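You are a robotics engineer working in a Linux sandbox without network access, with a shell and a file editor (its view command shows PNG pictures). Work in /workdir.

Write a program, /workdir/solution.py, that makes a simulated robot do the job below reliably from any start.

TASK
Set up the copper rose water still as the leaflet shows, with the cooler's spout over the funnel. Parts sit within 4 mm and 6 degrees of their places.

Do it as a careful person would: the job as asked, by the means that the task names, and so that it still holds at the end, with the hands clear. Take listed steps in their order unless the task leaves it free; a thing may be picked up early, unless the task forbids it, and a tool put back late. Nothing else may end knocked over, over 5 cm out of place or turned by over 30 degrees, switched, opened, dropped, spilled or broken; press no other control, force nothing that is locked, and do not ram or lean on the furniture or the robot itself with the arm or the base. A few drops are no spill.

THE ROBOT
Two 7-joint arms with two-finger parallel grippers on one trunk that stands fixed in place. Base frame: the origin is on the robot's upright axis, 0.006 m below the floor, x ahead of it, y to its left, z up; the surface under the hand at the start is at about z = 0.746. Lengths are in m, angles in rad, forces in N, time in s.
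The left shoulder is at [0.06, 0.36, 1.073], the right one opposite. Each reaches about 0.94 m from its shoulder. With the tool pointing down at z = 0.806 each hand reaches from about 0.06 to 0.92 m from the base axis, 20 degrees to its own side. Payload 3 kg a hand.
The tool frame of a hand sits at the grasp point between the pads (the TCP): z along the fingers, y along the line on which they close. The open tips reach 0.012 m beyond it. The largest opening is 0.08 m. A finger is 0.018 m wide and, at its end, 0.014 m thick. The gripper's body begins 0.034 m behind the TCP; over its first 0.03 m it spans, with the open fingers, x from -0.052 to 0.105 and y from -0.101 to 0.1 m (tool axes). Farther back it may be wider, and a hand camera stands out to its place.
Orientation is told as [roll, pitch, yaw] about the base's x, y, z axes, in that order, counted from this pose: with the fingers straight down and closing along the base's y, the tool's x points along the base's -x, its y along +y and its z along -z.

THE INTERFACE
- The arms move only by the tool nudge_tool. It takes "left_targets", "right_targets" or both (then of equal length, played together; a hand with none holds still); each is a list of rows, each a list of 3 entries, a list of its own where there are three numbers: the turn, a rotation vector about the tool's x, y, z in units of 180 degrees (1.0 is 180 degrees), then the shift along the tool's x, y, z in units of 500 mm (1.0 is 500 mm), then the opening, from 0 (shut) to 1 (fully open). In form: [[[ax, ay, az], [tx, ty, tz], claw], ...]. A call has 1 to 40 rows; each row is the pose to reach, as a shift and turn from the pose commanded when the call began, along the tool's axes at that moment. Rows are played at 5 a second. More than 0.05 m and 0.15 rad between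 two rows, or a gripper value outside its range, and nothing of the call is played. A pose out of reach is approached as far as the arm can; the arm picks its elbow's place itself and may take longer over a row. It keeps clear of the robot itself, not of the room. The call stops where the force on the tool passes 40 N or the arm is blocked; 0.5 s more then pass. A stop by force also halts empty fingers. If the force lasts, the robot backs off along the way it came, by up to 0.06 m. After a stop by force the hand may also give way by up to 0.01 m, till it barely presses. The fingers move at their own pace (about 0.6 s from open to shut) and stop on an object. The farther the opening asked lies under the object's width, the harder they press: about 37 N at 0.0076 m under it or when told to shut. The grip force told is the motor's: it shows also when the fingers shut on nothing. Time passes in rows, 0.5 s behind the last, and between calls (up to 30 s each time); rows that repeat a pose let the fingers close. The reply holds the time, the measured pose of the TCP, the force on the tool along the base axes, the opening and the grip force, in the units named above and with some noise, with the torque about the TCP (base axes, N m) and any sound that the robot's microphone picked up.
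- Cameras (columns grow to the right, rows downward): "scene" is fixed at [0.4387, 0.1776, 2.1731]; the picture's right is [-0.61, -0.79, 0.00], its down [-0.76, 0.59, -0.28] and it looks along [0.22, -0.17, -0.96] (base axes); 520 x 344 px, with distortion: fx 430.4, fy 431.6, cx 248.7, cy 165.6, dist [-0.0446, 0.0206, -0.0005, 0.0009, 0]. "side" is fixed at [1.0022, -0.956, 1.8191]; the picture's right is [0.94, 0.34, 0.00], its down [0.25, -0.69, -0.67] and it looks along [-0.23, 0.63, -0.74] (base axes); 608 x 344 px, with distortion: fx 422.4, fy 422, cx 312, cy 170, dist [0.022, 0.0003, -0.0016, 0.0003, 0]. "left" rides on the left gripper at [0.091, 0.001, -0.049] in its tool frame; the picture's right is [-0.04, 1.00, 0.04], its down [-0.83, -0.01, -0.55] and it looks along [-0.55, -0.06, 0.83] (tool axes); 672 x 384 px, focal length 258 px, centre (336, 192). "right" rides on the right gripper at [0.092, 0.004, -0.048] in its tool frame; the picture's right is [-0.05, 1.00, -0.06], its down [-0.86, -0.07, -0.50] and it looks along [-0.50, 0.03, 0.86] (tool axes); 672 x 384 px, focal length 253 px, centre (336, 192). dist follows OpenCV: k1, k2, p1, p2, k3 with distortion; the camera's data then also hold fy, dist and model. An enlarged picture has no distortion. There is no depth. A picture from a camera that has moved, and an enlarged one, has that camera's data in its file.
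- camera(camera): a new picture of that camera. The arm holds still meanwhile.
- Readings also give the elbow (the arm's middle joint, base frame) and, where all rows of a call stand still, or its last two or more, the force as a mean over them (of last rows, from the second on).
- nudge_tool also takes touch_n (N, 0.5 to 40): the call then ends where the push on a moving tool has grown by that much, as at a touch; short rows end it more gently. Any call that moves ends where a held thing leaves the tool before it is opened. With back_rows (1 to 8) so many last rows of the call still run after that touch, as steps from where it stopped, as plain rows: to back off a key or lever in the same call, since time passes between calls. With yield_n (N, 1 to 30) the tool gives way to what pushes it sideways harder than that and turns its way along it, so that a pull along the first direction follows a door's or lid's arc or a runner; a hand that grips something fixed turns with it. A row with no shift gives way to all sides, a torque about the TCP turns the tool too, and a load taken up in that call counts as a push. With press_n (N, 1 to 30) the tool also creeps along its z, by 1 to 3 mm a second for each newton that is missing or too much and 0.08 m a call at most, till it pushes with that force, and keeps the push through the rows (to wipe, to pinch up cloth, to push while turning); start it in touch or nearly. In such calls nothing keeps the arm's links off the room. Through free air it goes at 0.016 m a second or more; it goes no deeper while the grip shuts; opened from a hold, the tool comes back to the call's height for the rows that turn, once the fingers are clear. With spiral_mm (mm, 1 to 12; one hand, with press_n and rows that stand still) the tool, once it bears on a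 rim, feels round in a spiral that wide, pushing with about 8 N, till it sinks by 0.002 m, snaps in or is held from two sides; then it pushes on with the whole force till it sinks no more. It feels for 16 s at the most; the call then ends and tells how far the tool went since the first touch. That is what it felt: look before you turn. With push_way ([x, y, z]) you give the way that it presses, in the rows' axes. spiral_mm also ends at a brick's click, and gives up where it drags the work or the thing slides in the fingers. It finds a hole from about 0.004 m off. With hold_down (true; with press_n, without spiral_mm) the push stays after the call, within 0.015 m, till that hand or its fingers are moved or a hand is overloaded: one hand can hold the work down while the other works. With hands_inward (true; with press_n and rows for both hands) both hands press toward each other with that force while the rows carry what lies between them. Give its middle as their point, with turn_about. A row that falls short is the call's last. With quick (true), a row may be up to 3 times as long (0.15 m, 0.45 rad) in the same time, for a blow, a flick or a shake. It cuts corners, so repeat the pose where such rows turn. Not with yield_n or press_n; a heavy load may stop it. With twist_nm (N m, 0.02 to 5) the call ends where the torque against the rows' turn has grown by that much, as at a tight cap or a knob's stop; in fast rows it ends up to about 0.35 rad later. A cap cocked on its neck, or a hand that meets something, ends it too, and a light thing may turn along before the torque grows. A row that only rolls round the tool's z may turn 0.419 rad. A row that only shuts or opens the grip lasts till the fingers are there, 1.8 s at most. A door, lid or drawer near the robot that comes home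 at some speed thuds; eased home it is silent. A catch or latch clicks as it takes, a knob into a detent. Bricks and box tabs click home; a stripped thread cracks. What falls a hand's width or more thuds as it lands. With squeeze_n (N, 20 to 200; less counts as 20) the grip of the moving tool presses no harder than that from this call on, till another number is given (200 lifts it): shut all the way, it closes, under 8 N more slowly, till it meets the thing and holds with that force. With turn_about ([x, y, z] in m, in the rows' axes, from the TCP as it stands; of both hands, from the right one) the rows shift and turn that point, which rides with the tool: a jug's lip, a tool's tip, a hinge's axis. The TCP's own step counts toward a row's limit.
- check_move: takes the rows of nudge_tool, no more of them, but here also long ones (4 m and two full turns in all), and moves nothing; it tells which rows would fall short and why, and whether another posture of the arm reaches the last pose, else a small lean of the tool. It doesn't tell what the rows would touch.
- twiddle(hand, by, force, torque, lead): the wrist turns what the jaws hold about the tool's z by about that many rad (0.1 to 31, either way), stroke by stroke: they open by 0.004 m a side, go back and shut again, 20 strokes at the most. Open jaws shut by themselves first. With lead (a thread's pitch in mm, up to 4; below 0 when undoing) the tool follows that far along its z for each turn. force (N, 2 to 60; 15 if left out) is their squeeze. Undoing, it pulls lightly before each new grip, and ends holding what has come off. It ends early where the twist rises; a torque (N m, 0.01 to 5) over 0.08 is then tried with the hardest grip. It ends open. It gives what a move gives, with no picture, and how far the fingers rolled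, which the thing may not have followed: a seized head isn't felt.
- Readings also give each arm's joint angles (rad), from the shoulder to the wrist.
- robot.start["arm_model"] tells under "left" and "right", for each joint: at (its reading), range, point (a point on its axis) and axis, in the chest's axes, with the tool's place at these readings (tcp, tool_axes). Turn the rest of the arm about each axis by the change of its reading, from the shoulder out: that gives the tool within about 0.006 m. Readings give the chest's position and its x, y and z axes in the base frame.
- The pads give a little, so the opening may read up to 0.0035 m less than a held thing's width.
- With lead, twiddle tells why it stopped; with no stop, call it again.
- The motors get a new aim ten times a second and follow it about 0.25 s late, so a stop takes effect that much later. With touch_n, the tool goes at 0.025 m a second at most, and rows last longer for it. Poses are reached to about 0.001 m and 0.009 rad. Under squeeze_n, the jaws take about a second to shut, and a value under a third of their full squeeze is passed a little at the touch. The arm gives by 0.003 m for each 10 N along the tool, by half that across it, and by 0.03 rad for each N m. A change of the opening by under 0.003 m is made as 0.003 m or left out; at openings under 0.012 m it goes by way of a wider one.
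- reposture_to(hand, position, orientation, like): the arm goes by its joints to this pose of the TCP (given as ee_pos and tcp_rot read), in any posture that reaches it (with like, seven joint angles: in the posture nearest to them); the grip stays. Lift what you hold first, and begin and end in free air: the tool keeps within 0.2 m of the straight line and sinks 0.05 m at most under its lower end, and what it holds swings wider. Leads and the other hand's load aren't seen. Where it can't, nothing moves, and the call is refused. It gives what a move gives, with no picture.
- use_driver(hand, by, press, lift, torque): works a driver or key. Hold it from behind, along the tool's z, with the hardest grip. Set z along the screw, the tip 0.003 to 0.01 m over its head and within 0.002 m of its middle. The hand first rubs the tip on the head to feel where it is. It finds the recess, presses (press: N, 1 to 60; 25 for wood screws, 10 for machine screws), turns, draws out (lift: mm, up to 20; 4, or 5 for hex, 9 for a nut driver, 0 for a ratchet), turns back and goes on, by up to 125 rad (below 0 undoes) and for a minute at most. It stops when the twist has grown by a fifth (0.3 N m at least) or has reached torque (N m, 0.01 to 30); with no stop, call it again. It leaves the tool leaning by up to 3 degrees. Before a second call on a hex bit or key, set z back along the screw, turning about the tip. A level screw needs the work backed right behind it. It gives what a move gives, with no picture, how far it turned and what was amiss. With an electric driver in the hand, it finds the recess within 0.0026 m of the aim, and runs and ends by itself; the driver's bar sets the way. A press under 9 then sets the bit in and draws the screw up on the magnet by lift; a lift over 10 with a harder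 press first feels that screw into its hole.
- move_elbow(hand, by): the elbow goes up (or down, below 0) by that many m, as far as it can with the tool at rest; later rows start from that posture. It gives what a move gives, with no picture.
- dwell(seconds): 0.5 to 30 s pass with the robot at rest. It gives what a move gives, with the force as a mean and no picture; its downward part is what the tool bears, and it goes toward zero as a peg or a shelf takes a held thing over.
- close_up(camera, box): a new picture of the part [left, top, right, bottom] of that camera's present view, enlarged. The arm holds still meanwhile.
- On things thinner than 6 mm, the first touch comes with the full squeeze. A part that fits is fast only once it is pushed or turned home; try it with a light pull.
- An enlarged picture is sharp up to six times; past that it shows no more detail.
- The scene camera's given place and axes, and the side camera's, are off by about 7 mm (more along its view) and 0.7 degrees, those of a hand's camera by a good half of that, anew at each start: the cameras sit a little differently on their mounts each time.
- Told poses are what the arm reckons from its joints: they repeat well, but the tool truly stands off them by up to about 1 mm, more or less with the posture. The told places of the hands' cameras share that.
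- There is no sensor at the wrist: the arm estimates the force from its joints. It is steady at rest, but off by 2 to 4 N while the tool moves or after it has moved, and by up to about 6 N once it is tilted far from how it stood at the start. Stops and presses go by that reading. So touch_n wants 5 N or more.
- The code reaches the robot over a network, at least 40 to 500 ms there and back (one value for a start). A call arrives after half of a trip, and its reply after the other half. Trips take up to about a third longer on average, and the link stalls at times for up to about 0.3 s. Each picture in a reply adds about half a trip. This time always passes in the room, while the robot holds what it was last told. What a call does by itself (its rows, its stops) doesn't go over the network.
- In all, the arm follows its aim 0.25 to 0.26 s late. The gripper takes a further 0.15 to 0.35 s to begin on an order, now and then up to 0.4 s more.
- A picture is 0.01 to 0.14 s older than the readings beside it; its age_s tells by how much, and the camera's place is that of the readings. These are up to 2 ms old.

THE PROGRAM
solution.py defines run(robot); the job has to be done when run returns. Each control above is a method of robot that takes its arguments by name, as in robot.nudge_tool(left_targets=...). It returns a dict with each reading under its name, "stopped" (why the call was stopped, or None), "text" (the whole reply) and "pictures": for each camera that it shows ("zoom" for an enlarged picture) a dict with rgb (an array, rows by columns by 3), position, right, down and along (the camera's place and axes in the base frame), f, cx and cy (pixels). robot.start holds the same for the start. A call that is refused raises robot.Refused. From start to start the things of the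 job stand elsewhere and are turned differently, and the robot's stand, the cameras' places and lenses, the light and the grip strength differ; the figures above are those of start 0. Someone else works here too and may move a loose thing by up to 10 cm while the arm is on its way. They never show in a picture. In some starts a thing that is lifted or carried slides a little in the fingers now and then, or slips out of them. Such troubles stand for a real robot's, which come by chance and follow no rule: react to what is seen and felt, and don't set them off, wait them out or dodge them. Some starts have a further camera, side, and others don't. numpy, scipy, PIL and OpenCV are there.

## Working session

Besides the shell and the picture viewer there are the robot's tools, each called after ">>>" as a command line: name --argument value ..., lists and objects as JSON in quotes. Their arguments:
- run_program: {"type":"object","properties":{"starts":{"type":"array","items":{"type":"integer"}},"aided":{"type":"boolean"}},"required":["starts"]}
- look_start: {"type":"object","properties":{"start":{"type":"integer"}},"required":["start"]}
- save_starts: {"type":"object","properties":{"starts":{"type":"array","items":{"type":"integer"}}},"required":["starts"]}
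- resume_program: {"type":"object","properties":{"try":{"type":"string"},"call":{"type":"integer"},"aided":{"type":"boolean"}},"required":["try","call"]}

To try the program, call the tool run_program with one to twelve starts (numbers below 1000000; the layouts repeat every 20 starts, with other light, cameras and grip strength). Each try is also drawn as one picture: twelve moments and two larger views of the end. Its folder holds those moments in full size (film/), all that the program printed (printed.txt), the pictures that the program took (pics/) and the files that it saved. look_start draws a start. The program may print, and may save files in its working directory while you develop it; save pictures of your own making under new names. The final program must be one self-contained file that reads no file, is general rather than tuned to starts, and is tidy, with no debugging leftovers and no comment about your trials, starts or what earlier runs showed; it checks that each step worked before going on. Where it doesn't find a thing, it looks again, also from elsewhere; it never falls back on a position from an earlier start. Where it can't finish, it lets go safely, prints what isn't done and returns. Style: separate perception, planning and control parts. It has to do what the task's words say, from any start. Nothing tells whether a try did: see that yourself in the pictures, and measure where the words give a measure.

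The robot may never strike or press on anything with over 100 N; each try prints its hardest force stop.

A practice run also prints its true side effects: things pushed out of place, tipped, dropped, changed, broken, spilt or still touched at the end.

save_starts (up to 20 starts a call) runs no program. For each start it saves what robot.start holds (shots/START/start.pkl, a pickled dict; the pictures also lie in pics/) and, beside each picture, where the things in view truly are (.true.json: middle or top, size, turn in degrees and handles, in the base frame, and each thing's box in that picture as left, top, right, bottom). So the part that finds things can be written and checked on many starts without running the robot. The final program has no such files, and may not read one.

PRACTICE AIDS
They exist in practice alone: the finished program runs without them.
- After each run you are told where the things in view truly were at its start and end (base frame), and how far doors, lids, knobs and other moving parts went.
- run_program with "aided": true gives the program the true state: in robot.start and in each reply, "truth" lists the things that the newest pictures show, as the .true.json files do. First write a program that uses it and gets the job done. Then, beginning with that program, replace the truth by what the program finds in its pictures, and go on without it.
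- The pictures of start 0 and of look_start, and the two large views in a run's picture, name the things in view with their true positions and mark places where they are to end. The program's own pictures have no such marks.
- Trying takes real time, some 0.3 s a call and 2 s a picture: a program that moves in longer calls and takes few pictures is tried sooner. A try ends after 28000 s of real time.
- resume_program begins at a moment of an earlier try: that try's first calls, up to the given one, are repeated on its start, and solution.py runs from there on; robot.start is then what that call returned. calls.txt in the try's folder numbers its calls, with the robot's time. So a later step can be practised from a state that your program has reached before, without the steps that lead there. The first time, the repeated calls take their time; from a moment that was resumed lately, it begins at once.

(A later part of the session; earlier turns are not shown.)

```bash
cd /workdir && cat src/70_arm.py src/80_job.py
```

```text
# ======================================================================================
# Control: one arm
# ======================================================================================


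class Arm:
    """Moves one hand and takes pictures with its camera."""
    ROWS_PER_CALL = 24
    SETTLING_ROWS = 3

    def __init__(self, robot, side):
        self.robot, self.side = robot, side
        self.linkage = Linkage(side, robot.start)
        self.mount = np.eye(4)
        self.load = None  # the held body, in the tool's frame
        self._read(robot.start)
        self.aim, self.opening = self.pose, FULL_OPENING
        self._first_view = View(robot.start["pictures"][side])
        self._camera = inverse(self.pose) @ self._first_view.told

    def _read(self, reply):
        self.pose = tool_poses([*reply[f"{self.side}_ee_pos"], *reply[f"{self.side}_tcp_rot"]])[0]
        self.width = reply[f"{self.side}_width"]
        self.force = np.array(reply[f"{self.side}_force"])
        self.wryness = abs(reply[f"{self.side}_joint angles"][2])

    def _command(self, control, **arguments):
        """Runs a control that moves the arm; tells whether it ran to its end."""
        try:
            reply = control(**arguments)
        except self.robot.Refused as refusal:
            raise Setback(f"a move of the {self.side} arm was refused") from refusal
        self._read(reply)
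        return not reply["stopped"]

    @property
    def held(self):
        """The held body, in the base frame."""
        return self.load.at(self.pose @ self.load.pose)

    @property
    def empty(self):
        """Whether the jaws have come to the opening asked, with nothing in their way."""
        return abs(self.width - self.opening) < 1.2 * MM

    def _play(self, poses, **options):
        """Plays the tool poses in one call; tells whether the hand came to the last one."""
        rows = [[(Rotation.from_matrix(change[:3, :3]).as_rotvec() / np.pi).tolist(),
                 (change[:3, 3] / 0.5).tolist(), float(self.opening / FULL_OPENING)]
                for change in inverse(self.aim) @ poses]
        ended = self._command(self.robot.nudge_tool, **{f"{self.side}_targets": rows}, **options)
        self.aim = poses[-1] if ended else self.pose
        return ended and self._off(self.aim) < 5 * MM

    def _off(self, pose):
        """How far the hand is from the pose."""
        miss, twist = difference(pose, self.pose)
        return max(miss, 0.12 * twist)

    def follow(self, poses, **guards):
        """Goes through the tool poses; tells whether it came to the last one unhindered."""
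        poses = np.concatenate([poses, [poses[-1]] * self.SETTLING_ROWS])
        parts = np.array_split(poses, np.ceil(len(poses) / self.ROWS_PER_CALL))
        if all(self._play(part, **guards) for part in parts):
            return True
        if norm(self.force) > 5 and self._off(self.aim) > MM:
            self._play(self.linkage.line(self.aim, self.pose, step=0.02))
        self.aim = self.pose
        return False

    def fly(self, poses):
        """Goes through tool poses in free air, and makes good what the hand ends off by."""
        self.follow(poses)
        if 1.2 * MM < self._off(poses[-1]) < 12 * MM:
            self.aim = self.pose
            self.follow(poses[-1:], touch_n=15)
        if self._off(poses[-1]) > 5 * MM:
            raise Setback(f"the {self.side} hand was stopped on its way")

    def move(self, pose, step=0.02, **guards):
        """Goes straight to a tool pose; tells whether it came there unhindered."""
        return self.follow(self.linkage.line(self.aim, pose, step=step), **guards)

    def over(self, height):
        return self.linkage.within_reach(raised(self.aim[None], height))[0]

    def rise(self, height):
        self.fly(self.linkage.line(self.aim, self.over(height), step=6 * MM))

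    def straighten(self):
        """Brings the parked arm back into its plain posture."""
        if self.wryness > 0.15:
            self._command(self.robot.reposture_to, hand=self.side, position=parking(self.side).tolist(),
                          orientation=[0, 0, 0], like=PARKED_JOINTS)
            self.aim = self.pose

    def set_opening(self, opening):
        self.opening = opening
        self.follow([self.aim] * 2)

    def _view(self, picture):
        screens = fingers(self.pose, self.width) + ([self.held] if self.load else [])
        return View(picture, self.mount, screens)

    def picture(self):
        return self.robot.camera(camera=self.side)["pictures"][self.side]

    def look(self):
        return self._view(self.picture())

    def look_at(self, points, margin=8 * MM):
        """An enlarged view of the points."""
        lens = self._first_view
        points = np.reshape(points, (-1, 1, 3)) + margin * np.vstack([np.eye(3), -np.eye(3)])
        pixels = lens.project(points.reshape(-1, 3), self.pose @ self._camera @ self.mount)
        low, high = np.clip([pixels.min(0), pixels.max(0)], 0, lens.size)
        half = lens.size / 2 * max(*(high - low) / lens.size, 1 / 6)
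        middle = np.clip((low + high) / 2, half, lens.size - half)
        box = np.round([*middle - half, *middle + half]).astype(int).tolist()
        return self._view(self.robot.close_up(camera=self.side, box=box)["pictures"]["zoom"])

    def look_at_load(self):
        points = self.held.filling
        view = self.look_at([points, points - 0.015 * UP])
        view.screens = fingers(self.pose, self.width)
        return view
# ======================================================================================
# Control: the job
# ======================================================================================

ROUGH_TABLE_HEIGHT = 0.742
# Tool x, y, pitch and yaw from which the left hand overlooks its half of the table.
LOOKOUTS = ((0.60, 0.32, 0, 0), (0.74, 0.36, 0.15, -1.57), (0.76, 0.26, 0.35, -3.0),
            (0.68, 0.12, 0, -1.3), (0.62, 0.08, 0, 0), (0.72, 0.12, 0, 1.2))


def lookouts(side, tours_made):
    """Tool poses that overlook one half of the table, from a little elsewhere each time."""
    sign, aside = SIDES[side], (0, 0, 0.07, -0.05)[tours_made % 4]
    return tool_poses([(x, sign * (y + aside) - 0.06, 1.03, 0, pitch, sign * yaw)
                       for x, y, pitch, yaw in LOOKOUTS])


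class Assembler:
    TOUCH = 7
    HOVER = 25 * MM
    TRIES = 8

    def __init__(self, robot):
        self.arms = {side: Arm(robot, side) for side in SIDES}
        self.scene = Scene()
        self.planner = Planner(self.scene, {side: arm.linkage for side, arm in self.arms.items()})
        self.tours_made = 0
        self.searched = defaultdict(list)  # for each lost part, where it was looked for in vain
        self.way_back = None  # the transfer that would return the held part, and its depth there

    # ---- moving about

    def travel(self, arm, pose):
        """Takes the hand through free air to the pose."""
        arm.fly(self.planner.way(arm.side, arm.aim, pose, max(arm.width, arm.opening), arm.load))

    def travel_near(self, arm, pose):
        width = max(arm.width, arm.opening)
        self.travel(arm, self.planner.free_pose(arm.side, pose, width, arm.load))

    @staticmethod
    def parked(arm):
        return norm(arm.pose[:3, 3] - parking(arm.side)) < 0.02

    def park(self, arm):
        if not self.parked(arm):
            self.travel(arm, tool_poses([*parking(arm.side), 0, 0, 0])[0])
            arm.straighten()

    def call_on(self, side):
        """The arm of that side, in a plain posture and with the other one out of its way."""
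        for arm in self.arms.values():
            if arm.side != side or arm.wryness > 0.4:
                self.park(arm)
        return self.arms[side]

    def tour(self, side):
        """Takes a hand to each of its lookouts in turn."""
        arm = self.call_on(side)
        arm.opening = FULL_OPENING
        for pose in lookouts(side, self.tours_made):
            self.travel_near(arm, pose)
            yield arm

    # ---- getting to know the table

    def get_acquainted(self):
        """Finds the table, the board and the parts, and how the cameras sit on the hands."""
        views, fingertips = {}, {}
        for side, arm in self.arms.items():
            pictures, tools = zip(*[(arm.picture(), arm.pose) for _ in self.tour(side)])
            fingertips[side] = fingertip_view(pictures), Body(OPEN_FINGERTIPS, tools[0])
            arm.mount = rough_mount(*fingertips[side])
            views[side] = [View(picture, arm.mount, fingers(tool, FULL_OPENING))
                           for picture, tool in zip(pictures, tools)]
        self.tours_made += 1
        all_views = sum(views.values(), [])
        table, _ = find_table(all_views, ROUGH_TABLE_HEIGHT)
        guess = Body(BOARD, frame((table.origin[2] + 0.021) * UP), 0.96)
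        guess, _ = Survey(all_views, table).find(guess, slack=5 * MM)
        boards = []
        for side, arm in reversed(self.arms.items()):
            close_views = [arm.look_at(guess.middle, 0.15) for _ in self.tour(side)]
            arm.mount, board, quality = fit_mount(close_views, guess, *fingertips[side], arm.mount)
            if quality < 0.6:
                raise Setback("the board was not found")
            boards.append(board)
            for view in views[side]:
                view.pose = view.told @ arm.mount
        board = replace(boards[0], scale=np.mean([board.scale for board in boards]))
        self.scene.furnish(all_views, table, board)
        self.scene.take_stock(Survey(all_views, self.scene.bodies["table"]))

    def look_around(self):
        """Looks the table over anew, and searches for the parts that are not where they were."""
        sides = sorted(SIDES, key=lambda side: self.parked(self.arms[side]))
        survey = Survey([arm.look() for side in sides for arm in self.tour(side)], self.scene.bodies["table"])
        self.tours_made += 1
        self.scene.update(survey)
        for step in STEPS:
            if step.name not in self.scene.bodies:
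                self.search(step, survey)

    def inspect(self, point, arm=None):
        """Close views of a place from three sides, or from as near to them as the hand gets."""
        arm = arm or self.call_on("left" if point[1] > 0 else "right")
        arm.opening, views = FULL_OPENING, []
        for tool in tool_poses([(0, 0, 0, 0, -0.15, yaw) for yaw in (-1.5, 0, 1.5)]):
            with suppress(NoWay):
                self.travel_near(arm, vantage(point, tool, 0.23))
            views.append(arm.look_at(point, 0.085))
        return views

    def search(self, step, survey):
        """Follows up the leads to a lost part, fresh ones first, till it is made out clearly."""
        def visits(place):
            return sum(norm(place - other) < 0.02 for other in self.searched[step.name])

        part, possible = self.scene.standing(step.shape), partial(self.scene.could_rest, step.name)
        finds = [(None, 0.55)]
        for place in sorted(self.scene.leads(step, survey), key=visits)[:5]:
            self.searched[step.name].append(place)
            finds.append(find_fallen(self.inspect(place), part, place, self.scene.near(place), possible))
            if finds[-1][1] > 0.62:
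                break
        found, _ = max(finds, key=lambda find: find[1])
        if found:
            self.scene.bodies[step.name] = found
            self.searched[step.name].clear()

    def check_surroundings(self, arm):
        for name in self.scene.gone([arm.look()], 0.25):
            raise Setback(f"the {name} is not where it was")

    def measure(self, name, views, **options):
        if not self.scene.refine(name, views, **options):
            if name not in ("board", *self.scene.installed):
                self.scene.doubted.add(name)
            raise Setback(f"the {name} is not where it was")
        return self.scene.bodies[name]

    def examine(self, arm, name, tool, views=(), **options):
        """Measures a thing from over a tool pose, and from all round if its lugs don't show."""
        body = self.scene.bodies[name]
        self.travel_near(arm, vantage(body.middle, tool, 0.18))
        views = [*views, arm.look_at(body.corners)]
        body = self.measure(name, views, **options)
        if body.shape.lugs and lug_evidence(views, body, self.scene.around(name)) < 10:
            body = self.measure(name, self.inspect(body.middle, arm), **options)
        return body

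    def measure_hosts(self, arm, transfer):
        """Looks at each seat of the part from two sides, with the hand turned as it will be there."""
        for joint, mouth in zip(transfer.step.joints, self.scene.mouths(transfer.step)):
            pose, views = vantage(mouth, transfer.release, 0.15), []
            for aside in (-0.035, 0.035):
                self.travel_near(arm, pose @ frame((0, aside, 0)))
                views.append(arm.look_at(mouth, 0.05))
            self.measure(joint.host, views, pivot=mouth)

    # ---- taking a part

    def grasp(self, arm, transfer, wary):
        name, hold = transfer.step.name, transfer.hold
        wide, width, _ = openings(hold, self.scene.scale)
        part = self.examine(arm, name, self.scene.bodies[name].pose @ transfer.grip, tilt=0)
        arm.opening = wide
        self.travel(arm, raised(part.pose @ transfer.grip, 0.05))
        if wary:
            self.check_surroundings(arm)
        for _ in range(2):
            part = self.measure(name, [arm.look_at(part.corners)], tilt=0)
            target = part.pose @ transfer.grip
            if difference(arm.aim, target)[0] > 0.6 * MM:
                arm.move(target, 5 * MM, touch_n=10)
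            if difference(arm.pose, target)[0] > 3 * MM:
                raise Setback(f"the hand met something on its way down to the {name}")
        arm.set_opening(width + 0.01 if hold.from_inside else 0.0)
        if abs(arm.width - width) > 5 * MM:
            arm.set_opening(wide)
            raise Setback(f"the fingers missed the {name}")
        self.scene.forget(name)
        arm.load = Body(transfer.step.shape, inverse(arm.pose) @ part.pose, part.scale)

    def measure_load(self, arm, name):
        """Sees how the part sits in the fingers."""
        if arm.empty:
            raise Setback(f"the {name} slipped out of the fingers")
        held, quality = find_in_hand(arm.look_at_load(), arm.held, arm.pose)
        if quality < SEEN:
            raise Setback(f"the {name} was not made out in the fingers")
        arm.load = held.at(inverse(arm.pose) @ held.pose)

    # ---- placing a part

    def lower(self, arm, name, goal, depth, fall=0):
        """Brings the held part down to the goal, or to the fall over it; tells whether it got there."""
        def tool_at(height):
            return raised(goal @ inverse(arm.load.pose), height)

        self.travel(arm, arm.linkage.within_reach(tool_at(depth + self.HOVER)[None])[0])
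        self.measure_load(arm, name)
        if arm.move(tool_at(depth + 4 * MM), 4 * MM, touch_n=self.TOUCH):
            for push in (self.TOUCH, 2 * self.TOUCH):
                arm.move(tool_at(fall or -7 * MM), 2 * MM, touch_n=push)
                if arm.empty or abs(arm.held.origin[2] - goal[2, 3] - fall) < 3 * MM:
                    return True
                if not find_in_hand(arm.look_at_load(), arm.held, arm.pose)[0].upright:
                    break
        arm.rise(goal[2, 3] + depth + self.HOVER - arm.held.origin[2])
        return False

    def set_down(self, arm, transfer):
        """Takes the held part to its place or spot; returns its pose there."""
        step, in_place = transfer.step, transfer.spot is None
        depth, fall = np.array([step.depth, step.fall]) * MM * self.scene.scale * in_place
        for attempt in range(3):
            if in_place and attempt == 2:
                self.measure_hosts(arm, transfer)
            self.measure_load(arm, step.name)
            goal = self.scene.goal(step) if in_place else transfer.spot
            goal = goal @ self.planner.turn_to_place(transfer, arm.load, goal)
            if self.lower(arm, step.name, goal, depth, fall):
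                return goal
        raise Setback(f"the {step.name} does not go into its seat")

    def open_jaws(self, arm, hold):
        """Opens the jaws, a little higher up if they are hemmed in."""
        gripping, released = arm.opening, openings(hold, self.scene.scale)[2]
        arm.set_opening(released)
        for _ in range(3):
            if not arm.empty:
                arm.set_opening(gripping)
                arm.rise(3 * MM)
                arm.set_opening(released)
        arm.load = None

    def let_go(self, arm, transfer, pose):
        """Leaves the part and sees how it came to rest near the pose."""
        step = transfer.step
        self.open_jaws(arm, transfer.hold)
        shape = step.showing if step.showing and transfer.spot is None else step.shape
        part = self.scene.bodies[step.name] = Body(shape, pose, self.scene.scale)
        views = [arm.look_at(part.corners)]
        arm.rise(0.04)
        self.examine(arm, step.name, arm.aim, views, tilt=0.03)

    def slide(self, arm, transfer):
        """Draws the held thing over the table toward its spot; returns the pose that it came to."""
        start = arm.held.pose
        target = transfer.spot @ inverse(arm.load.pose)
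        arm.move(raised(target, arm.aim[2, 3] - target[2, 3]), 2 * MM, touch_n=15)
        pose = find_swivel(arm.look_at_load(), arm.held, arm.pose[:3, 3]).pose
        others = set(transfer.sliding) - {transfer.step.name}
        self.scene.bodies.update(self.scene.moved(others, pose @ inverse(start)))
        return pose

    def carry_out(self, transfer, wary=False):
        """Makes the transfer; if wary, only while everything in view is where it was."""
        arm = self.call_on(transfer.side)
        arm.opening = FULL_OPENING
        if transfer.spot is None:
            self.measure_hosts(arm, transfer)
            if wary:
                self.check_surroundings(arm)
        self.grasp(arm, transfer, wary)
        if transfer.sliding:
            self.let_go(arm, transfer, self.slide(arm, transfer))
            return
        lift = self.planner.lift(arm.held)
        self.way_back = replace(transfer, spot=arm.held.pose), lift - self.HOVER
        arm.rise(lift)
        self.let_go(arm, transfer, self.set_down(arm, transfer))

    # ---- after a setback

    def put_back(self, arm):
        """Returns the held part to where it came from; tells whether that worked."""
        transfer, depth = self.way_back
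        try:
            arrived = self.lower(arm, transfer.step.name, transfer.spot, depth)
        except Setback:
            return False
        if arrived:
            self.let_go(arm, transfer, transfer.spot)
        return arrived

    def put_aside(self, arm):
        """Lowers the held part till it touches bare table, and leaves it there."""
        transfer, _ = self.way_back
        for spot in self.planner.free_spots(transfer.step)[:1]:
            foot = arm.held.middle * (1 - UP) + arm.held.bottom * UP
            self.travel_near(arm, displaced(arm.aim, spot[:3, 3] - foot + 0.05 * UP))
        arm.move(raised(arm.aim, self.scene.level - arm.held.bottom - 0.01), 4 * MM, touch_n=self.TOUCH)
        self.open_jaws(arm, transfer.hold)
        arm.rise(0.1)

    def withdraw(self):
        """Empties the hands and takes them up, out of whatever they were at."""
        for arm in self.arms.values():
            if arm.load:
                self.scene.last_seen[self.way_back[0].step.name] = arm.held.middle
                if not arm.empty and not self.put_back(arm) and not arm.empty:
                    self.put_aside(arm)
            arm.load = None
            if arm.pose[2, 3] < self.scene.level + 0.38:
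                arm.move(arm.over(0.06), 6 * MM, touch_n=2 * self.TOUCH)

    # ---- the whole job

    def advance(self, step, wary):
        """Makes one move toward getting the step done, or notes that it is."""
        if step.name not in self.scene.bodies:
            raise Setback(f"the {step.name} was not found")
        if not self.scene.seated(step):
            transfer = self.planner.transfer(step)
            if np.isinf(transfer.cost):
                self.scene.doubted.add(step.name)
                raise Setback(f"no hand can bring the {step.name} to its place")
            self.carry_out(transfer, wary)
        if self.scene.seated(step):
            self.scene.installed.append(step.name)

    def check_spout(self):
        """Tells whether the spout is still over the funnel; if not, the cooler counts as undone."""
        step = next(step for step in STEPS if step.name == "cooler")
        self.measure(step.name, self.inspect(self.scene.bodies[step.name].lugs.middle))
        if not self.scene.seated(step):
            self.scene.installed.remove(step.name)
        return step.name in self.scene.installed

    def build(self):
        """Puts the parts in place in turn and looks them over; tells whether all was found right."""
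        tries, unsure = Counter(), False
        while tries[len(self.scene.installed)] < self.TRIES:
            tries[len(self.scene.installed)] += 1
            try:
                if not self.scene.bodies:
                    self.get_acquainted()
                    unsure = any(step.name not in self.scene.bodies for step in STEPS)
                if unsure or not self.scene.undone:
                    self.withdraw()
                    self.look_around()
                if self.scene.undone:
                    self.advance(self.scene.undone[0], wary=not unsure)
                elif self.check_spout():
                    return True
                unsure = False
            except Setback as setback:
                print(f"Setback: {setback}.")
                unsure = True
        return False

    def stand_clear(self):
        self.withdraw()
        for arm in self.arms.values():
            self.park(arm)


def run(robot):
    assembler = Assembler(robot)
    done = assembler.build()
    try:
        assembler.stand_clear()
    except Setback as setback:
        print(f"The hands are not parked: {setback}.")
    undone = [step.name for step in assembler.scene.undone] or ["the last check"]
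    print("The still is set up." if done else f"Not done: {', '.join(undone)}.")
```

```bash
cd /workdir && cat src/25_robot.py && cat dev/tail.py && cat dev/w4.py && cat tools/sq.sh tools/st.sh
```

```text
# ======================================================================================
# Models: the robot
# ======================================================================================

SIDES = {"left": 1, "right": -1}
FULL_OPENING = 0.08
FINGERTIP_THICKNESS = 0.014
PAD_MIDDLE = 0.003
CAMERA = np.array([0.091, 0.0, -0.049])
POINTING_DOWN = np.diag([-1.0, 1.0, -1.0])
FINGER = Shape(Block((-9.3, 0, -5), (9.3, 14, 11)), Block((-10, 5, -22), (10, 21, -5)),
               Block((-10.5, 10, -38), (10.5, 27, -22)))
OPEN_FINGERTIPS = Shape(*(Block((-9.3, min(ys), -4.7), (9.3, max(ys), 9.7))
                          for ys in ((40.4, 49), (49, 54), (-40.4, -49), (-49, -54))))
PARKED_JOINTS = [0, -0.5, 0, 1.9, 0, 1.7, 0]
PARKED_ARM = Shape(Block((-450, -110, -20), (70, 110, 400)))


def tool_poses(values):
    """Tool poses from rows of x, y, z, roll, pitch and yaw."""
    values = np.atleast_2d(values)
    poses = np.tile(np.eye(4), (len(values), 1, 1))
    poses[:, :3, :3] = Rotation.from_euler("xyz", values[:, 3:]).as_matrix() @ POINTING_DOWN
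    poses[:, :3, 3] = values[:, :3]
    return poses


def parking(side):
    """Where a hand waits, out of the other one's way."""
    return np.array([0.45, 0.36 * SIDES[side], 1.33])


def fingers(tool, width):
    return [Body(FINGER, tool @ frame(yaw=yaw) @ frame((0, width / 2, 0))) for yaw in (0, np.pi)]


def hand_balls(width):
    """Balls (x, y, z, radius) that cover the hand; all but the fingertips have a margin."""
    finger = np.vstack([grid([-7.3, 0, 7.3], [2, 12], [10, -2], [2]),
                        [[0, 7, 4, 7], [0, 13, -15, 11], [0, 18, -29, 13]]])
    finger[:, 1] += width / 2 / MM
    body = [grid([-11, 11], np.linspace(-92, 92, 11), [-48], [15]),
            grid([0], np.linspace(-72, 72, 5), [-82], [38]), grid([-41], [-8, 8], [-62, -80], [17]),
            [[91, 0, -49, 25], [70, 0, -65, 12], [50, 0, -75, 12]],
            grid([0], [0], [-130, -170, -210, -250], [56])]
    return np.vstack([finger, finger * [1, -1, 1, 1], *body]) * MM


class Linkage:
    """Where an arm's links stand for given tool poses, with the elbow kept up."""
    UPPER_ARM, FOREARM, WRIST_OFFSET, HAND = 0.3266, 0.3928, 0.088, 0.207
    LONGEST = 0.714
    ROLL_MIDDLE, ROLL_RANGE = -0.785, 2.65

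    def __init__(self, side, start):
        self.sign = SIDES[side]
        self.shoulder = np.add(start["chest position"], start["arm_model"][side]["point"][0])

    def joints(self, poses):
        """The elbow, the wrist, and the direction from the wrist to the tool's axis."""
        axis = poses[:, :3, 2]
        flange, elbow = poses[:, :3, 3] - self.HAND * axis, self.shoulder
        for _ in range(3):
            offset = unit(np.cross(np.cross(axis, flange - elbow), axis))
            wrist = flange - self.WRIST_OFFSET * offset
            span, way = norm(wrist - self.shoulder)[:, None], unit(wrist - self.shoulder)
            out = np.minimum((span ** 2 + self.UPPER_ARM ** 2 - self.FOREARM ** 2) / (2 * span),
                             self.UPPER_ARM)
            rise = np.sqrt(self.UPPER_ARM ** 2 - out ** 2)
            elbow = self.shoulder + out * way + rise * unit(UP - way * way[:, 2:])
        return elbow, wrist, offset

    def spare_reach(self, poses):
        return self.LONGEST - norm(self.joints(poses)[1] - self.shoulder)

    def spare_turn(self, poses):
        """How far the wrist's joints are from their stops and from lining up."""
        elbow, wrist, offset = self.joints(poses)
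        along_x, along_y, _ = np.einsum("ni,nij->jn", offset, poses[:, :3, :3])
        roll = self.sign * np.arctan2(-along_y, -along_x)
        forearm, axis = wrist - elbow, poses[:, :3, 2]
        twist = angle_between(np.cross(UP, forearm), np.cross(forearm, axis))
        return np.min([self.ROLL_RANGE - abs(wrap(roll - self.ROLL_MIDDLE)),
                       angle_between(forearm, axis) - 0.5, 2 - twist], 0)

    def within_reach(self, poses):
        """The poses, drawn in toward the shoulder as far as need be."""
        poses = poses.copy()
        for _ in range(4):
            inward = unit((self.shoulder - poses[:, :3, 3]) * (1 - UP))
            poses[:, :3, 3] += inward * np.maximum(-self.spare_reach(poses), 0)[:, None]
        return poses

    def forearm_balls(self, poses):
        elbow, wrist, _ = self.joints(poses)
        shares = np.linspace(0, 0.75, 6)[:, None]
        return wrist[:, None] + shares * (elbow - wrist)[:, None], np.full(6, 0.085)

    def values(self, pose):
        """A pose as x, y, z, roll, pitch and the yaw that lies within the wrist's range."""
        angles = Rotation.from_matrix(pose[:3, :3] @ POINTING_DOWN).as_euler("xyz")
        way = pose[:3, 3] - self.shoulder
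        middle = np.arctan2(way[1], way[0]) + self.sign * self.ROLL_MIDDLE
        return np.array([*pose[:3, 3], *angles[:2], middle + wrap(angles[2] - middle)])

    def line(self, *poses, step):
        """Tool poses in short steps from the first pose through the others."""
        corners = [self.values(pose) for pose in poses]
        values = []
        for start, end in zip(corners, corners[1:]):
            count = int(max(norm((end - start)[:3]) / step, norm((end - start)[3:]) / 0.12)) + 1
            values.extend(np.linspace(start, end, count + 1)[1:])
        return tool_poses(values)


# ---------------- debug tail (dev only)
import time, pickle, os, traceback
np.set_printoptions(precision=1, suppress=True, linewidth=200)
_T0 = time.time(); _LOG = open('log.txt', 'w'); _N = [0]; _TRUTH = {}; _FITS = []; _CUR = ['start']
_SH = {id(v): k for k, v in list(globals().items()) if isinstance(v, Shape)}
def log(*a): print(f'{time.time()-_T0:4.0f}', *a, file=_LOG, flush=True)
def _pb(b): return (_SH[id(b.shape)], b.pose, b.scale)
def _draw(view, b, others):
    im = view.rgb[..., ::-1].copy()
    _, px, _, o = view.trace(b, max(MM, 6 * view.pixel_size(b.middle)), others)
    for p, f in zip(px[view.shows(px)], o[view.shows(px)]): cv2.circle(im, tuple(np.round(p * 16).astype(int)), 13, (0, 255, 0) if f else (255, 255, 0), -1, cv2.LINE_AA, 4)
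    return im
def _pv(v):
    if not hasattr(v, 'file'):
        _N[0] += 1; v.file = f'v{_N[0]:03d}.png'; os.makedirs('v', exist_ok=True); cv2.imwrite('v/' + v.file, v.rgb[..., ::-1], [cv2.IMWRITE_PNG_COMPRESSION, 1])
    return dict(file=v.file, pose=v.pose, told=v.told, focal=v.focal, centre=v.centre, screens=[_pb(s) for s in v.screens])
def _rv(a, b): return Rotation.from_matrix(b[:3, :3] @ a[:3, :3].T).as_rotvec() / DEG
def _keep(kind, name, views, a, b, others, **k):
    _FITS.append(dict(kind=kind, step=_CUR[0], name=name, views=[_pv(v) for v in views], a=_pb(a), b=_pb(b), others=[_pb(o) for o in others], **k)); return f'#{len(_FITS)-1}'
def wrapm(cls, name):
    def deco(f):
        old = getattr(cls, name); setattr(cls, name, lambda s, *a, **k: f(old, s, *a, **k))
    return deco
@wrapm(Scene, 'refine')
def _(old, s, name, views, *a, **k):
    b0 = s.bodies[name]; r = old(s, name, views, *a, **k); _, q, b = _LAST[0]
    log('  fit', _keep('fit', name, views, b0, b, s.around(name), q=q), name, len(views), f'q {q:.2f} d', (b.middle - b0.middle) * 1e3, 'at', b.middle * 1e3, 'tilt', b.pose[:2, 2] / DEG, f'yaw {yaw_of(b.pose)/DEG:.1f}'); return r
def _stock(old, s, survey):
    _FITS.append(dict(kind='stock', views=[_pv(v) for v in survey.views], bodies={n: _pb(b) for n, b in s.bodies.items()}, installed=list(s.installed), scale=s.scale, level=s.level))
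    r = old(s, survey); log('stock', f'#{len(_FITS)-1} scale {s.scale:.4f} level {s.level:.4f} missing', [t.name for t in STEPS if t.name not in s.bodies]); return r
wrapm(Scene, 'take_stock')(_stock); wrapm(Scene, 'update')(_stock)
@wrapm(Scene, 'gone')
def _(old, s, views, share):
    r = old(s, views, share)
    for n in r: log('  gone', share, n, _keep('gone', n, views, s.bodies[n], s.bodies[n], s.around(n)))
    return r
@wrapm(Scene, 'leads')
def _(old, s, step, *a):
    r = old(s, step, *a); log('  leads', step.name, *(p * 1e3 for p in r)); return r
_ff = find_fallen
def find_fallen(views, body, place, others, *a):
    b, q = _ff(views, body, place, others, *a); log('  NOTE fallen', _keep('fallen', '', views, body.shifted(place - body.middle), b, others, q=q), _SH[id(b.shape)], f'q {q:.2f}', b.middle * 1e3, f'tilt {tilt_of(b.pose)/DEG:.0f}'); return b, q
@wrapm(Planner, 'transfer')
def _(old, p, step):
    s = p.scene; _FITS.append(dict(kind='plan', name=step.name, bodies={n: _pb(b) for n, b in s.bodies.items()}, installed=list(s.installed), scale=s.scale, level=s.level)); log(f'plan #{len(_FITS)-1}'); _dump(); return old(p, step)
def _dump(): pickle.dump((_FITS, _TRUTH), open('fits.pkl', 'wb'))
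@wrapm(Survey, 'find')
def _(old, s, body, *a, **k):
    r = old(s, body, *a, **k); log('   find', _SH[id(body.shape)], f'{r[1]:.2f}', r[0].middle * 1e3); return r
_fb = fit_body; _LAST = [None]
def fit_body(views, *a, **k):
    r = _fb(views, *a, **k); _LAST[0] = (views, r[1], r[0]); return r
_fh = find_in_hand
def find_in_hand(view, h0, tool, *a, **k):
    h, q = _fh(view, h0, tool, *a, **k); d = (h.origin - h0.origin) * 1e3
    log('  load', _keep('load', _CUR[0], [view], h0, h, [], tool=tool, q=q), f'q {q:.2f}', 'rot', _rv(h0.pose, h.pose), 'foot', d, 'tilt', h.pose[:2, 2] / DEG, f'NOTE {_CUR[0]} slid' if norm(d) > 2.5 else ''); return h, q
@wrapm(Assembler, 'carry_out')
def _(old, s, t, *a, **k):
    _CUR[0] = t.step.name
    log('==', t.step.name, t.side, f'hold {t.step.holds.index(t.hold) if t.hold in t.step.holds else 9} cost {t.cost:.1f}', 'pitch,yaw', s.arms[t.side].linkage.values(s.scene.bodies[t.step.name].pose @ t.grip)[4:] / DEG, '' if t.spot is None else f'SPOT {t.spot[:3,3]*1e3}', *t.sliding); return old(s, t, *a, **k)
@wrapm(Assembler, 'let_go')
def _(old, s, arm, t, *a, **k):
    step = t.step; g = s.scene.goal(step) if t.spot is None else t.spot; log('  RELEASE off', (arm.held.origin - g[:3, 3]) * 1e3, 'F', arm.force)
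    try: return old(s, arm, t, *a, **k)
    finally:
        b = s.scene.bodies.get(step.name)
        if b: log('  RESULT', step.name, 'off', (b.origin - g[:3, 3]) * 1e3, f'tilt {tilt_of(b.pose)/DEG:.1f} yaw {wrap(yaw_of(b.pose)-yaw_of(g), step.shape.period or 1e-6)/DEG:.1f} q {_LAST[0][1]:.2f}')
@wrapm(Setback, '__init__')
def _(old, s, *a): log('SETBACK', *a); old(s, *a)
class _Robot:
    def __init__(s, r): s.r = r; s.start = r.start; s.Refused = r.Refused; s.n = 0
    def __getattr__(s, name):
        def call(**k):
            s.n += 1; rep = getattr(s.r, name)(**k)
            if name == 'nudge_tool':
                h = 'left' if 'left_targets' in k else 'right'; g = {a: b for a, b in k.items() if 'targets' not in a}
                log(f'     mv c{s.n} t{rep["t"]:.0f} {h[0]} n{len(k[h+"_targets"])}', g or '', np.array(rep[h + '_ee_pos']) * 1e3, np.array(rep[h + '_tcp_rot']) / DEG, 'F', np.array(rep[h + '_force']), f'w {rep[h+"_width"]*1e3:.1f}', 'q', np.array(rep[h + '_joint angles']), ('STOP ' + rep['stopped'][:60]) if rep['stopped'] else '', *[f'{a}={b}' for a, b in rep.items() if 'sound' in a or 'hear' in a or 'micro' in a])
            if name == 'reposture_to': log(f'     posture c{s.n}', np.array(rep[k['hand'] + '_ee_pos']) * 1e3, 'q', np.array(rep[k['hand'] + '_joint angles']), rep['stopped'] or '')
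            if 'left the tool' in (rep.get('stopped') or ''): log('NOTE SLIPOUT', _CUR[0], f'c{s.n}', np.array(rep[h + '_ee_pos']) * 1e3)
            if rep.get('truth'): _TRUTH[s.n] = rep['truth']
            return rep
        return call
log(os.getcwd())
_ST = int(os.getcwd().rsplit('start', 1)[1].split('_')[0]) if 'start' in os.getcwd() else 0
_RNG = np.random.default_rng(_ST); _DROPS = {}
if 1000 <= _ST < 100000:   # forced drops, 4 a run
    _SETS = {1: (1, 2, 3, 9, 12, 16), 2: (11, 15), 3: (10, 13, 14, 16), 4: (11, 12, 15, 16), 5: (15,), 6: (16,), 7: (12, 16), 8: (4, 5, 6, 7, 8, 9), 9: (14, 15, 16)}
    _DROPS = {STEPS[k].name: _RNG.uniform(.05, .95) for k in _SETS[_ST // 1000 % 10]}; log('drops', _DROPS); Assembler.TRIES = 6
@wrapm(Assembler, 'travel')
def _(old, s, arm, pose):
    if arm.load and _CUR[0] in _DROPS:
        f = _DROPS.pop(_CUR[0]); P = s.planner.way(arm.side, arm.aim, pose, max(arm.width, arm.opening), arm.load)
        P = P[:max(1, int(f * len(P)))]; arm.fly(P); keep = arm.opening; inside = keep > arm.width
        arm.set_opening(arm.width - .008 if inside else min(.08, arm.width + .008)); arm.set_opening(keep)
        if not arm.empty: arm.set_opening(.04 if inside else .08); arm.set_opening(keep)
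        log('NOTE FORCED', _CUR[0], f'c{arm.robot.n}', arm.held.middle * 1e3, f'fall {(arm.held.bottom - s.scene.level)*1e3:.0f}'); raise Setback('dropped for a test')
    return old(s, arm, pose)
_run = run
def run(robot):
    try: _run(_Robot(robot))
    except Exception as e: log('NOTE CRASH', repr(e), '\n', traceback.format_exc()); print('CRASH', repr(e))
    finally: _dump(); log('end')
from fits import *
import time
for r in sys.argv[1:]:
    F,_=fits(rundir(r)); f=[f for f in F if f['kind']=='plan'][-1]; S,P=S_(f); st=step_(f['name'])
    for k in range(4):
        t0=time.time(); T=P.transfer(st)
        if T.side is None or np.isinf(T.cost): print(r,'INF'); break
        b=S.bodies[T.step.name]; print(r,T.step.name,T.side,T.hold.width,T.hold.limit,round(T.cost,1),P.linkages[T.side].values(b.pose@T.grip)[3:]/DEG,P.linkages[T.side].values(T.release)[3:]/DEG,'' if T.spot is None else (T.spot[:3,3],round(tilt_of(T.spot)/DEG)),f'{time.time()-t0:.0f}s')
        if T.spot is None: break
        b=b.at(T.spot)
        if abs(tilt_of(T.spot)-17*DEG)<.02: b=b.tipped(np.copysign(71*DEG,b.pose[2,1]))
        S.bodies[T.step.name]=b
#!/bin/bash
# sq.sh RUNDIR FROMREGEX TOREGEX : condensed log between
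awk -v a="$2" -v b="$3" '$0~a{f=1} f{print} $0~b{if(f) exit}' /workdir/runs/$1/log.txt | sed -E 's/ q \[[^]]*\]//; s/^ *[0-9]+ +//; s/ +/ /g; s/ t[0-9]+ / /; s/stopped in row [0-9]+ \([a-z ]*\)://; s/\{.touch_n.: ([0-9]+)\}/T\1/' | cut -c1-140
#!/bin/bash
# summary of run $1
for d in $(ls -d /workdir/runs/$1_start* | sort -V); do echo "${d##*/}: $(grep -c 'RESULT' $d/log.txt) results, $(grep -c ' stock' $d/log.txt) surveys, $(tail -n1 $d/log.txt | cut -c1-12)"; grep -E 'SETBACK|NOTE' $d/log.txt | cut -c1-120; done
```

```bash
cd /workdir && cat dev/fits.py | head -40; ls runs | tail -30; tools/sq.sh 024_start2000* '== coil' 'SETBACK' 2>&1 | head -30
```

```text
from core import *
import os
def B_(t): return Body(globals()[t[0]],t[1],t[2])
def V_(run,d):
    v=View.__new__(View); v.rgb=np.ascontiguousarray(cv2.imread(f'{run}/v/{d["file"]}')[...,::-1]); v.size=np.array(v.rgb.shape[1::-1]); v.pose,v.told,v.focal,v.centre=d['pose'],d['told'],d['focal'],d['centre']; v.screens=tuple(map(B_,d['screens'])); v._responses={}; return v
def rundir(r): return glob.glob(f'/workdir/runs/{r}')[0] if '_' in r else sorted(glob.glob(f'/workdir/runs/*_start{r}'))[-1]
def fits(run): return pickle.load(open(run+'/fits.pkl','rb'))
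if __name__=='__main__':
    run=rundir(sys.argv[1]); F,_=fits(run); ims=[]
    for a in sys.argv[3:]:
        i,_,k=a.partition(':'); f=F[int(i)]
        for d in (f['views'] if not k else [f['views'][int(j)] for j in k.split(',')]):
            v=V_(run,d); ims.append(draw(v,[B_(f['b'])],[B_(o) for o in f['others']]) if 'b' in f else v.rgb[...,::-1].copy())
            cv2.putText(ims[-1],a,(5,20),0,.7,(255,0,255),2)
    c=int(sys.argv[2]); cv2.imwrite('/workdir/pics/m.png',mont(ims,c,min(1,2.2/c)))
st0=pickle.load(open('/workdir/shots/0/start.pkl','rb'))
def S_(f):
    S=Scene({n:B_(b) for n,b in f['bodies'].items()},list(f['installed']),scale=f['scale'],level=f['level']); return S,Planner(S,{h:Linkage(h,st0) for h in SIDES})
def step_(n): return next(s for s in STEPS if s.name==n)
020_start4018
021_start11
021_start14
021_start15
021_start16
021_start18
021_start19
022_start28
022_start29
022_start30
022_start32
022_start33
022_start35
022_start36
022_start37
023_start1004
023_start1010
023_start2001
023_start2007
023_start3002
023_start4003
023_start7006
023_start9005
024_start2000
024_start2011
024_start2019
024_start3016
024_start3018
024_start5012
024_start5014
== coil left hold 0 cost 5.5 pitch,yaw [42. 60.] 
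mv c627 r n13 [ 613. -250.8 1224.5] [ 0. -2.7 24.1] F [-2. 0.8 1.4] w 69.2 
mv c628 r n12 [ 449. -359.7 1329.7] [ 0. -0.1 -0.3] F [-1.6 0.2 -0.1] w 69.2 
mv c629 l n19 [ 619.5 77.3 1121.7] [ -0.1 26.2 -109.2] F [-1.7 4.8 -1.2] w 79.6 
mv c630 l n19 [723.3 -94.2 973.1] [ 0.3 41.9 -175.6] F [ 1.6 4. -2.8] w 79.6 
mv c632 l n8 [ 728.1 -163.7 973.4] [ 0.3 41.9 -175.7] F [ 0.8 2.4 -1.2] w 79.6 
fit #142 cooler 2 q 0.85 d [0.2 0.4 0.9] at [ 812.7 -122.5 894.9] tilt [0. 0.] yaw -85.9
SETBACK the left hand has no free way
```

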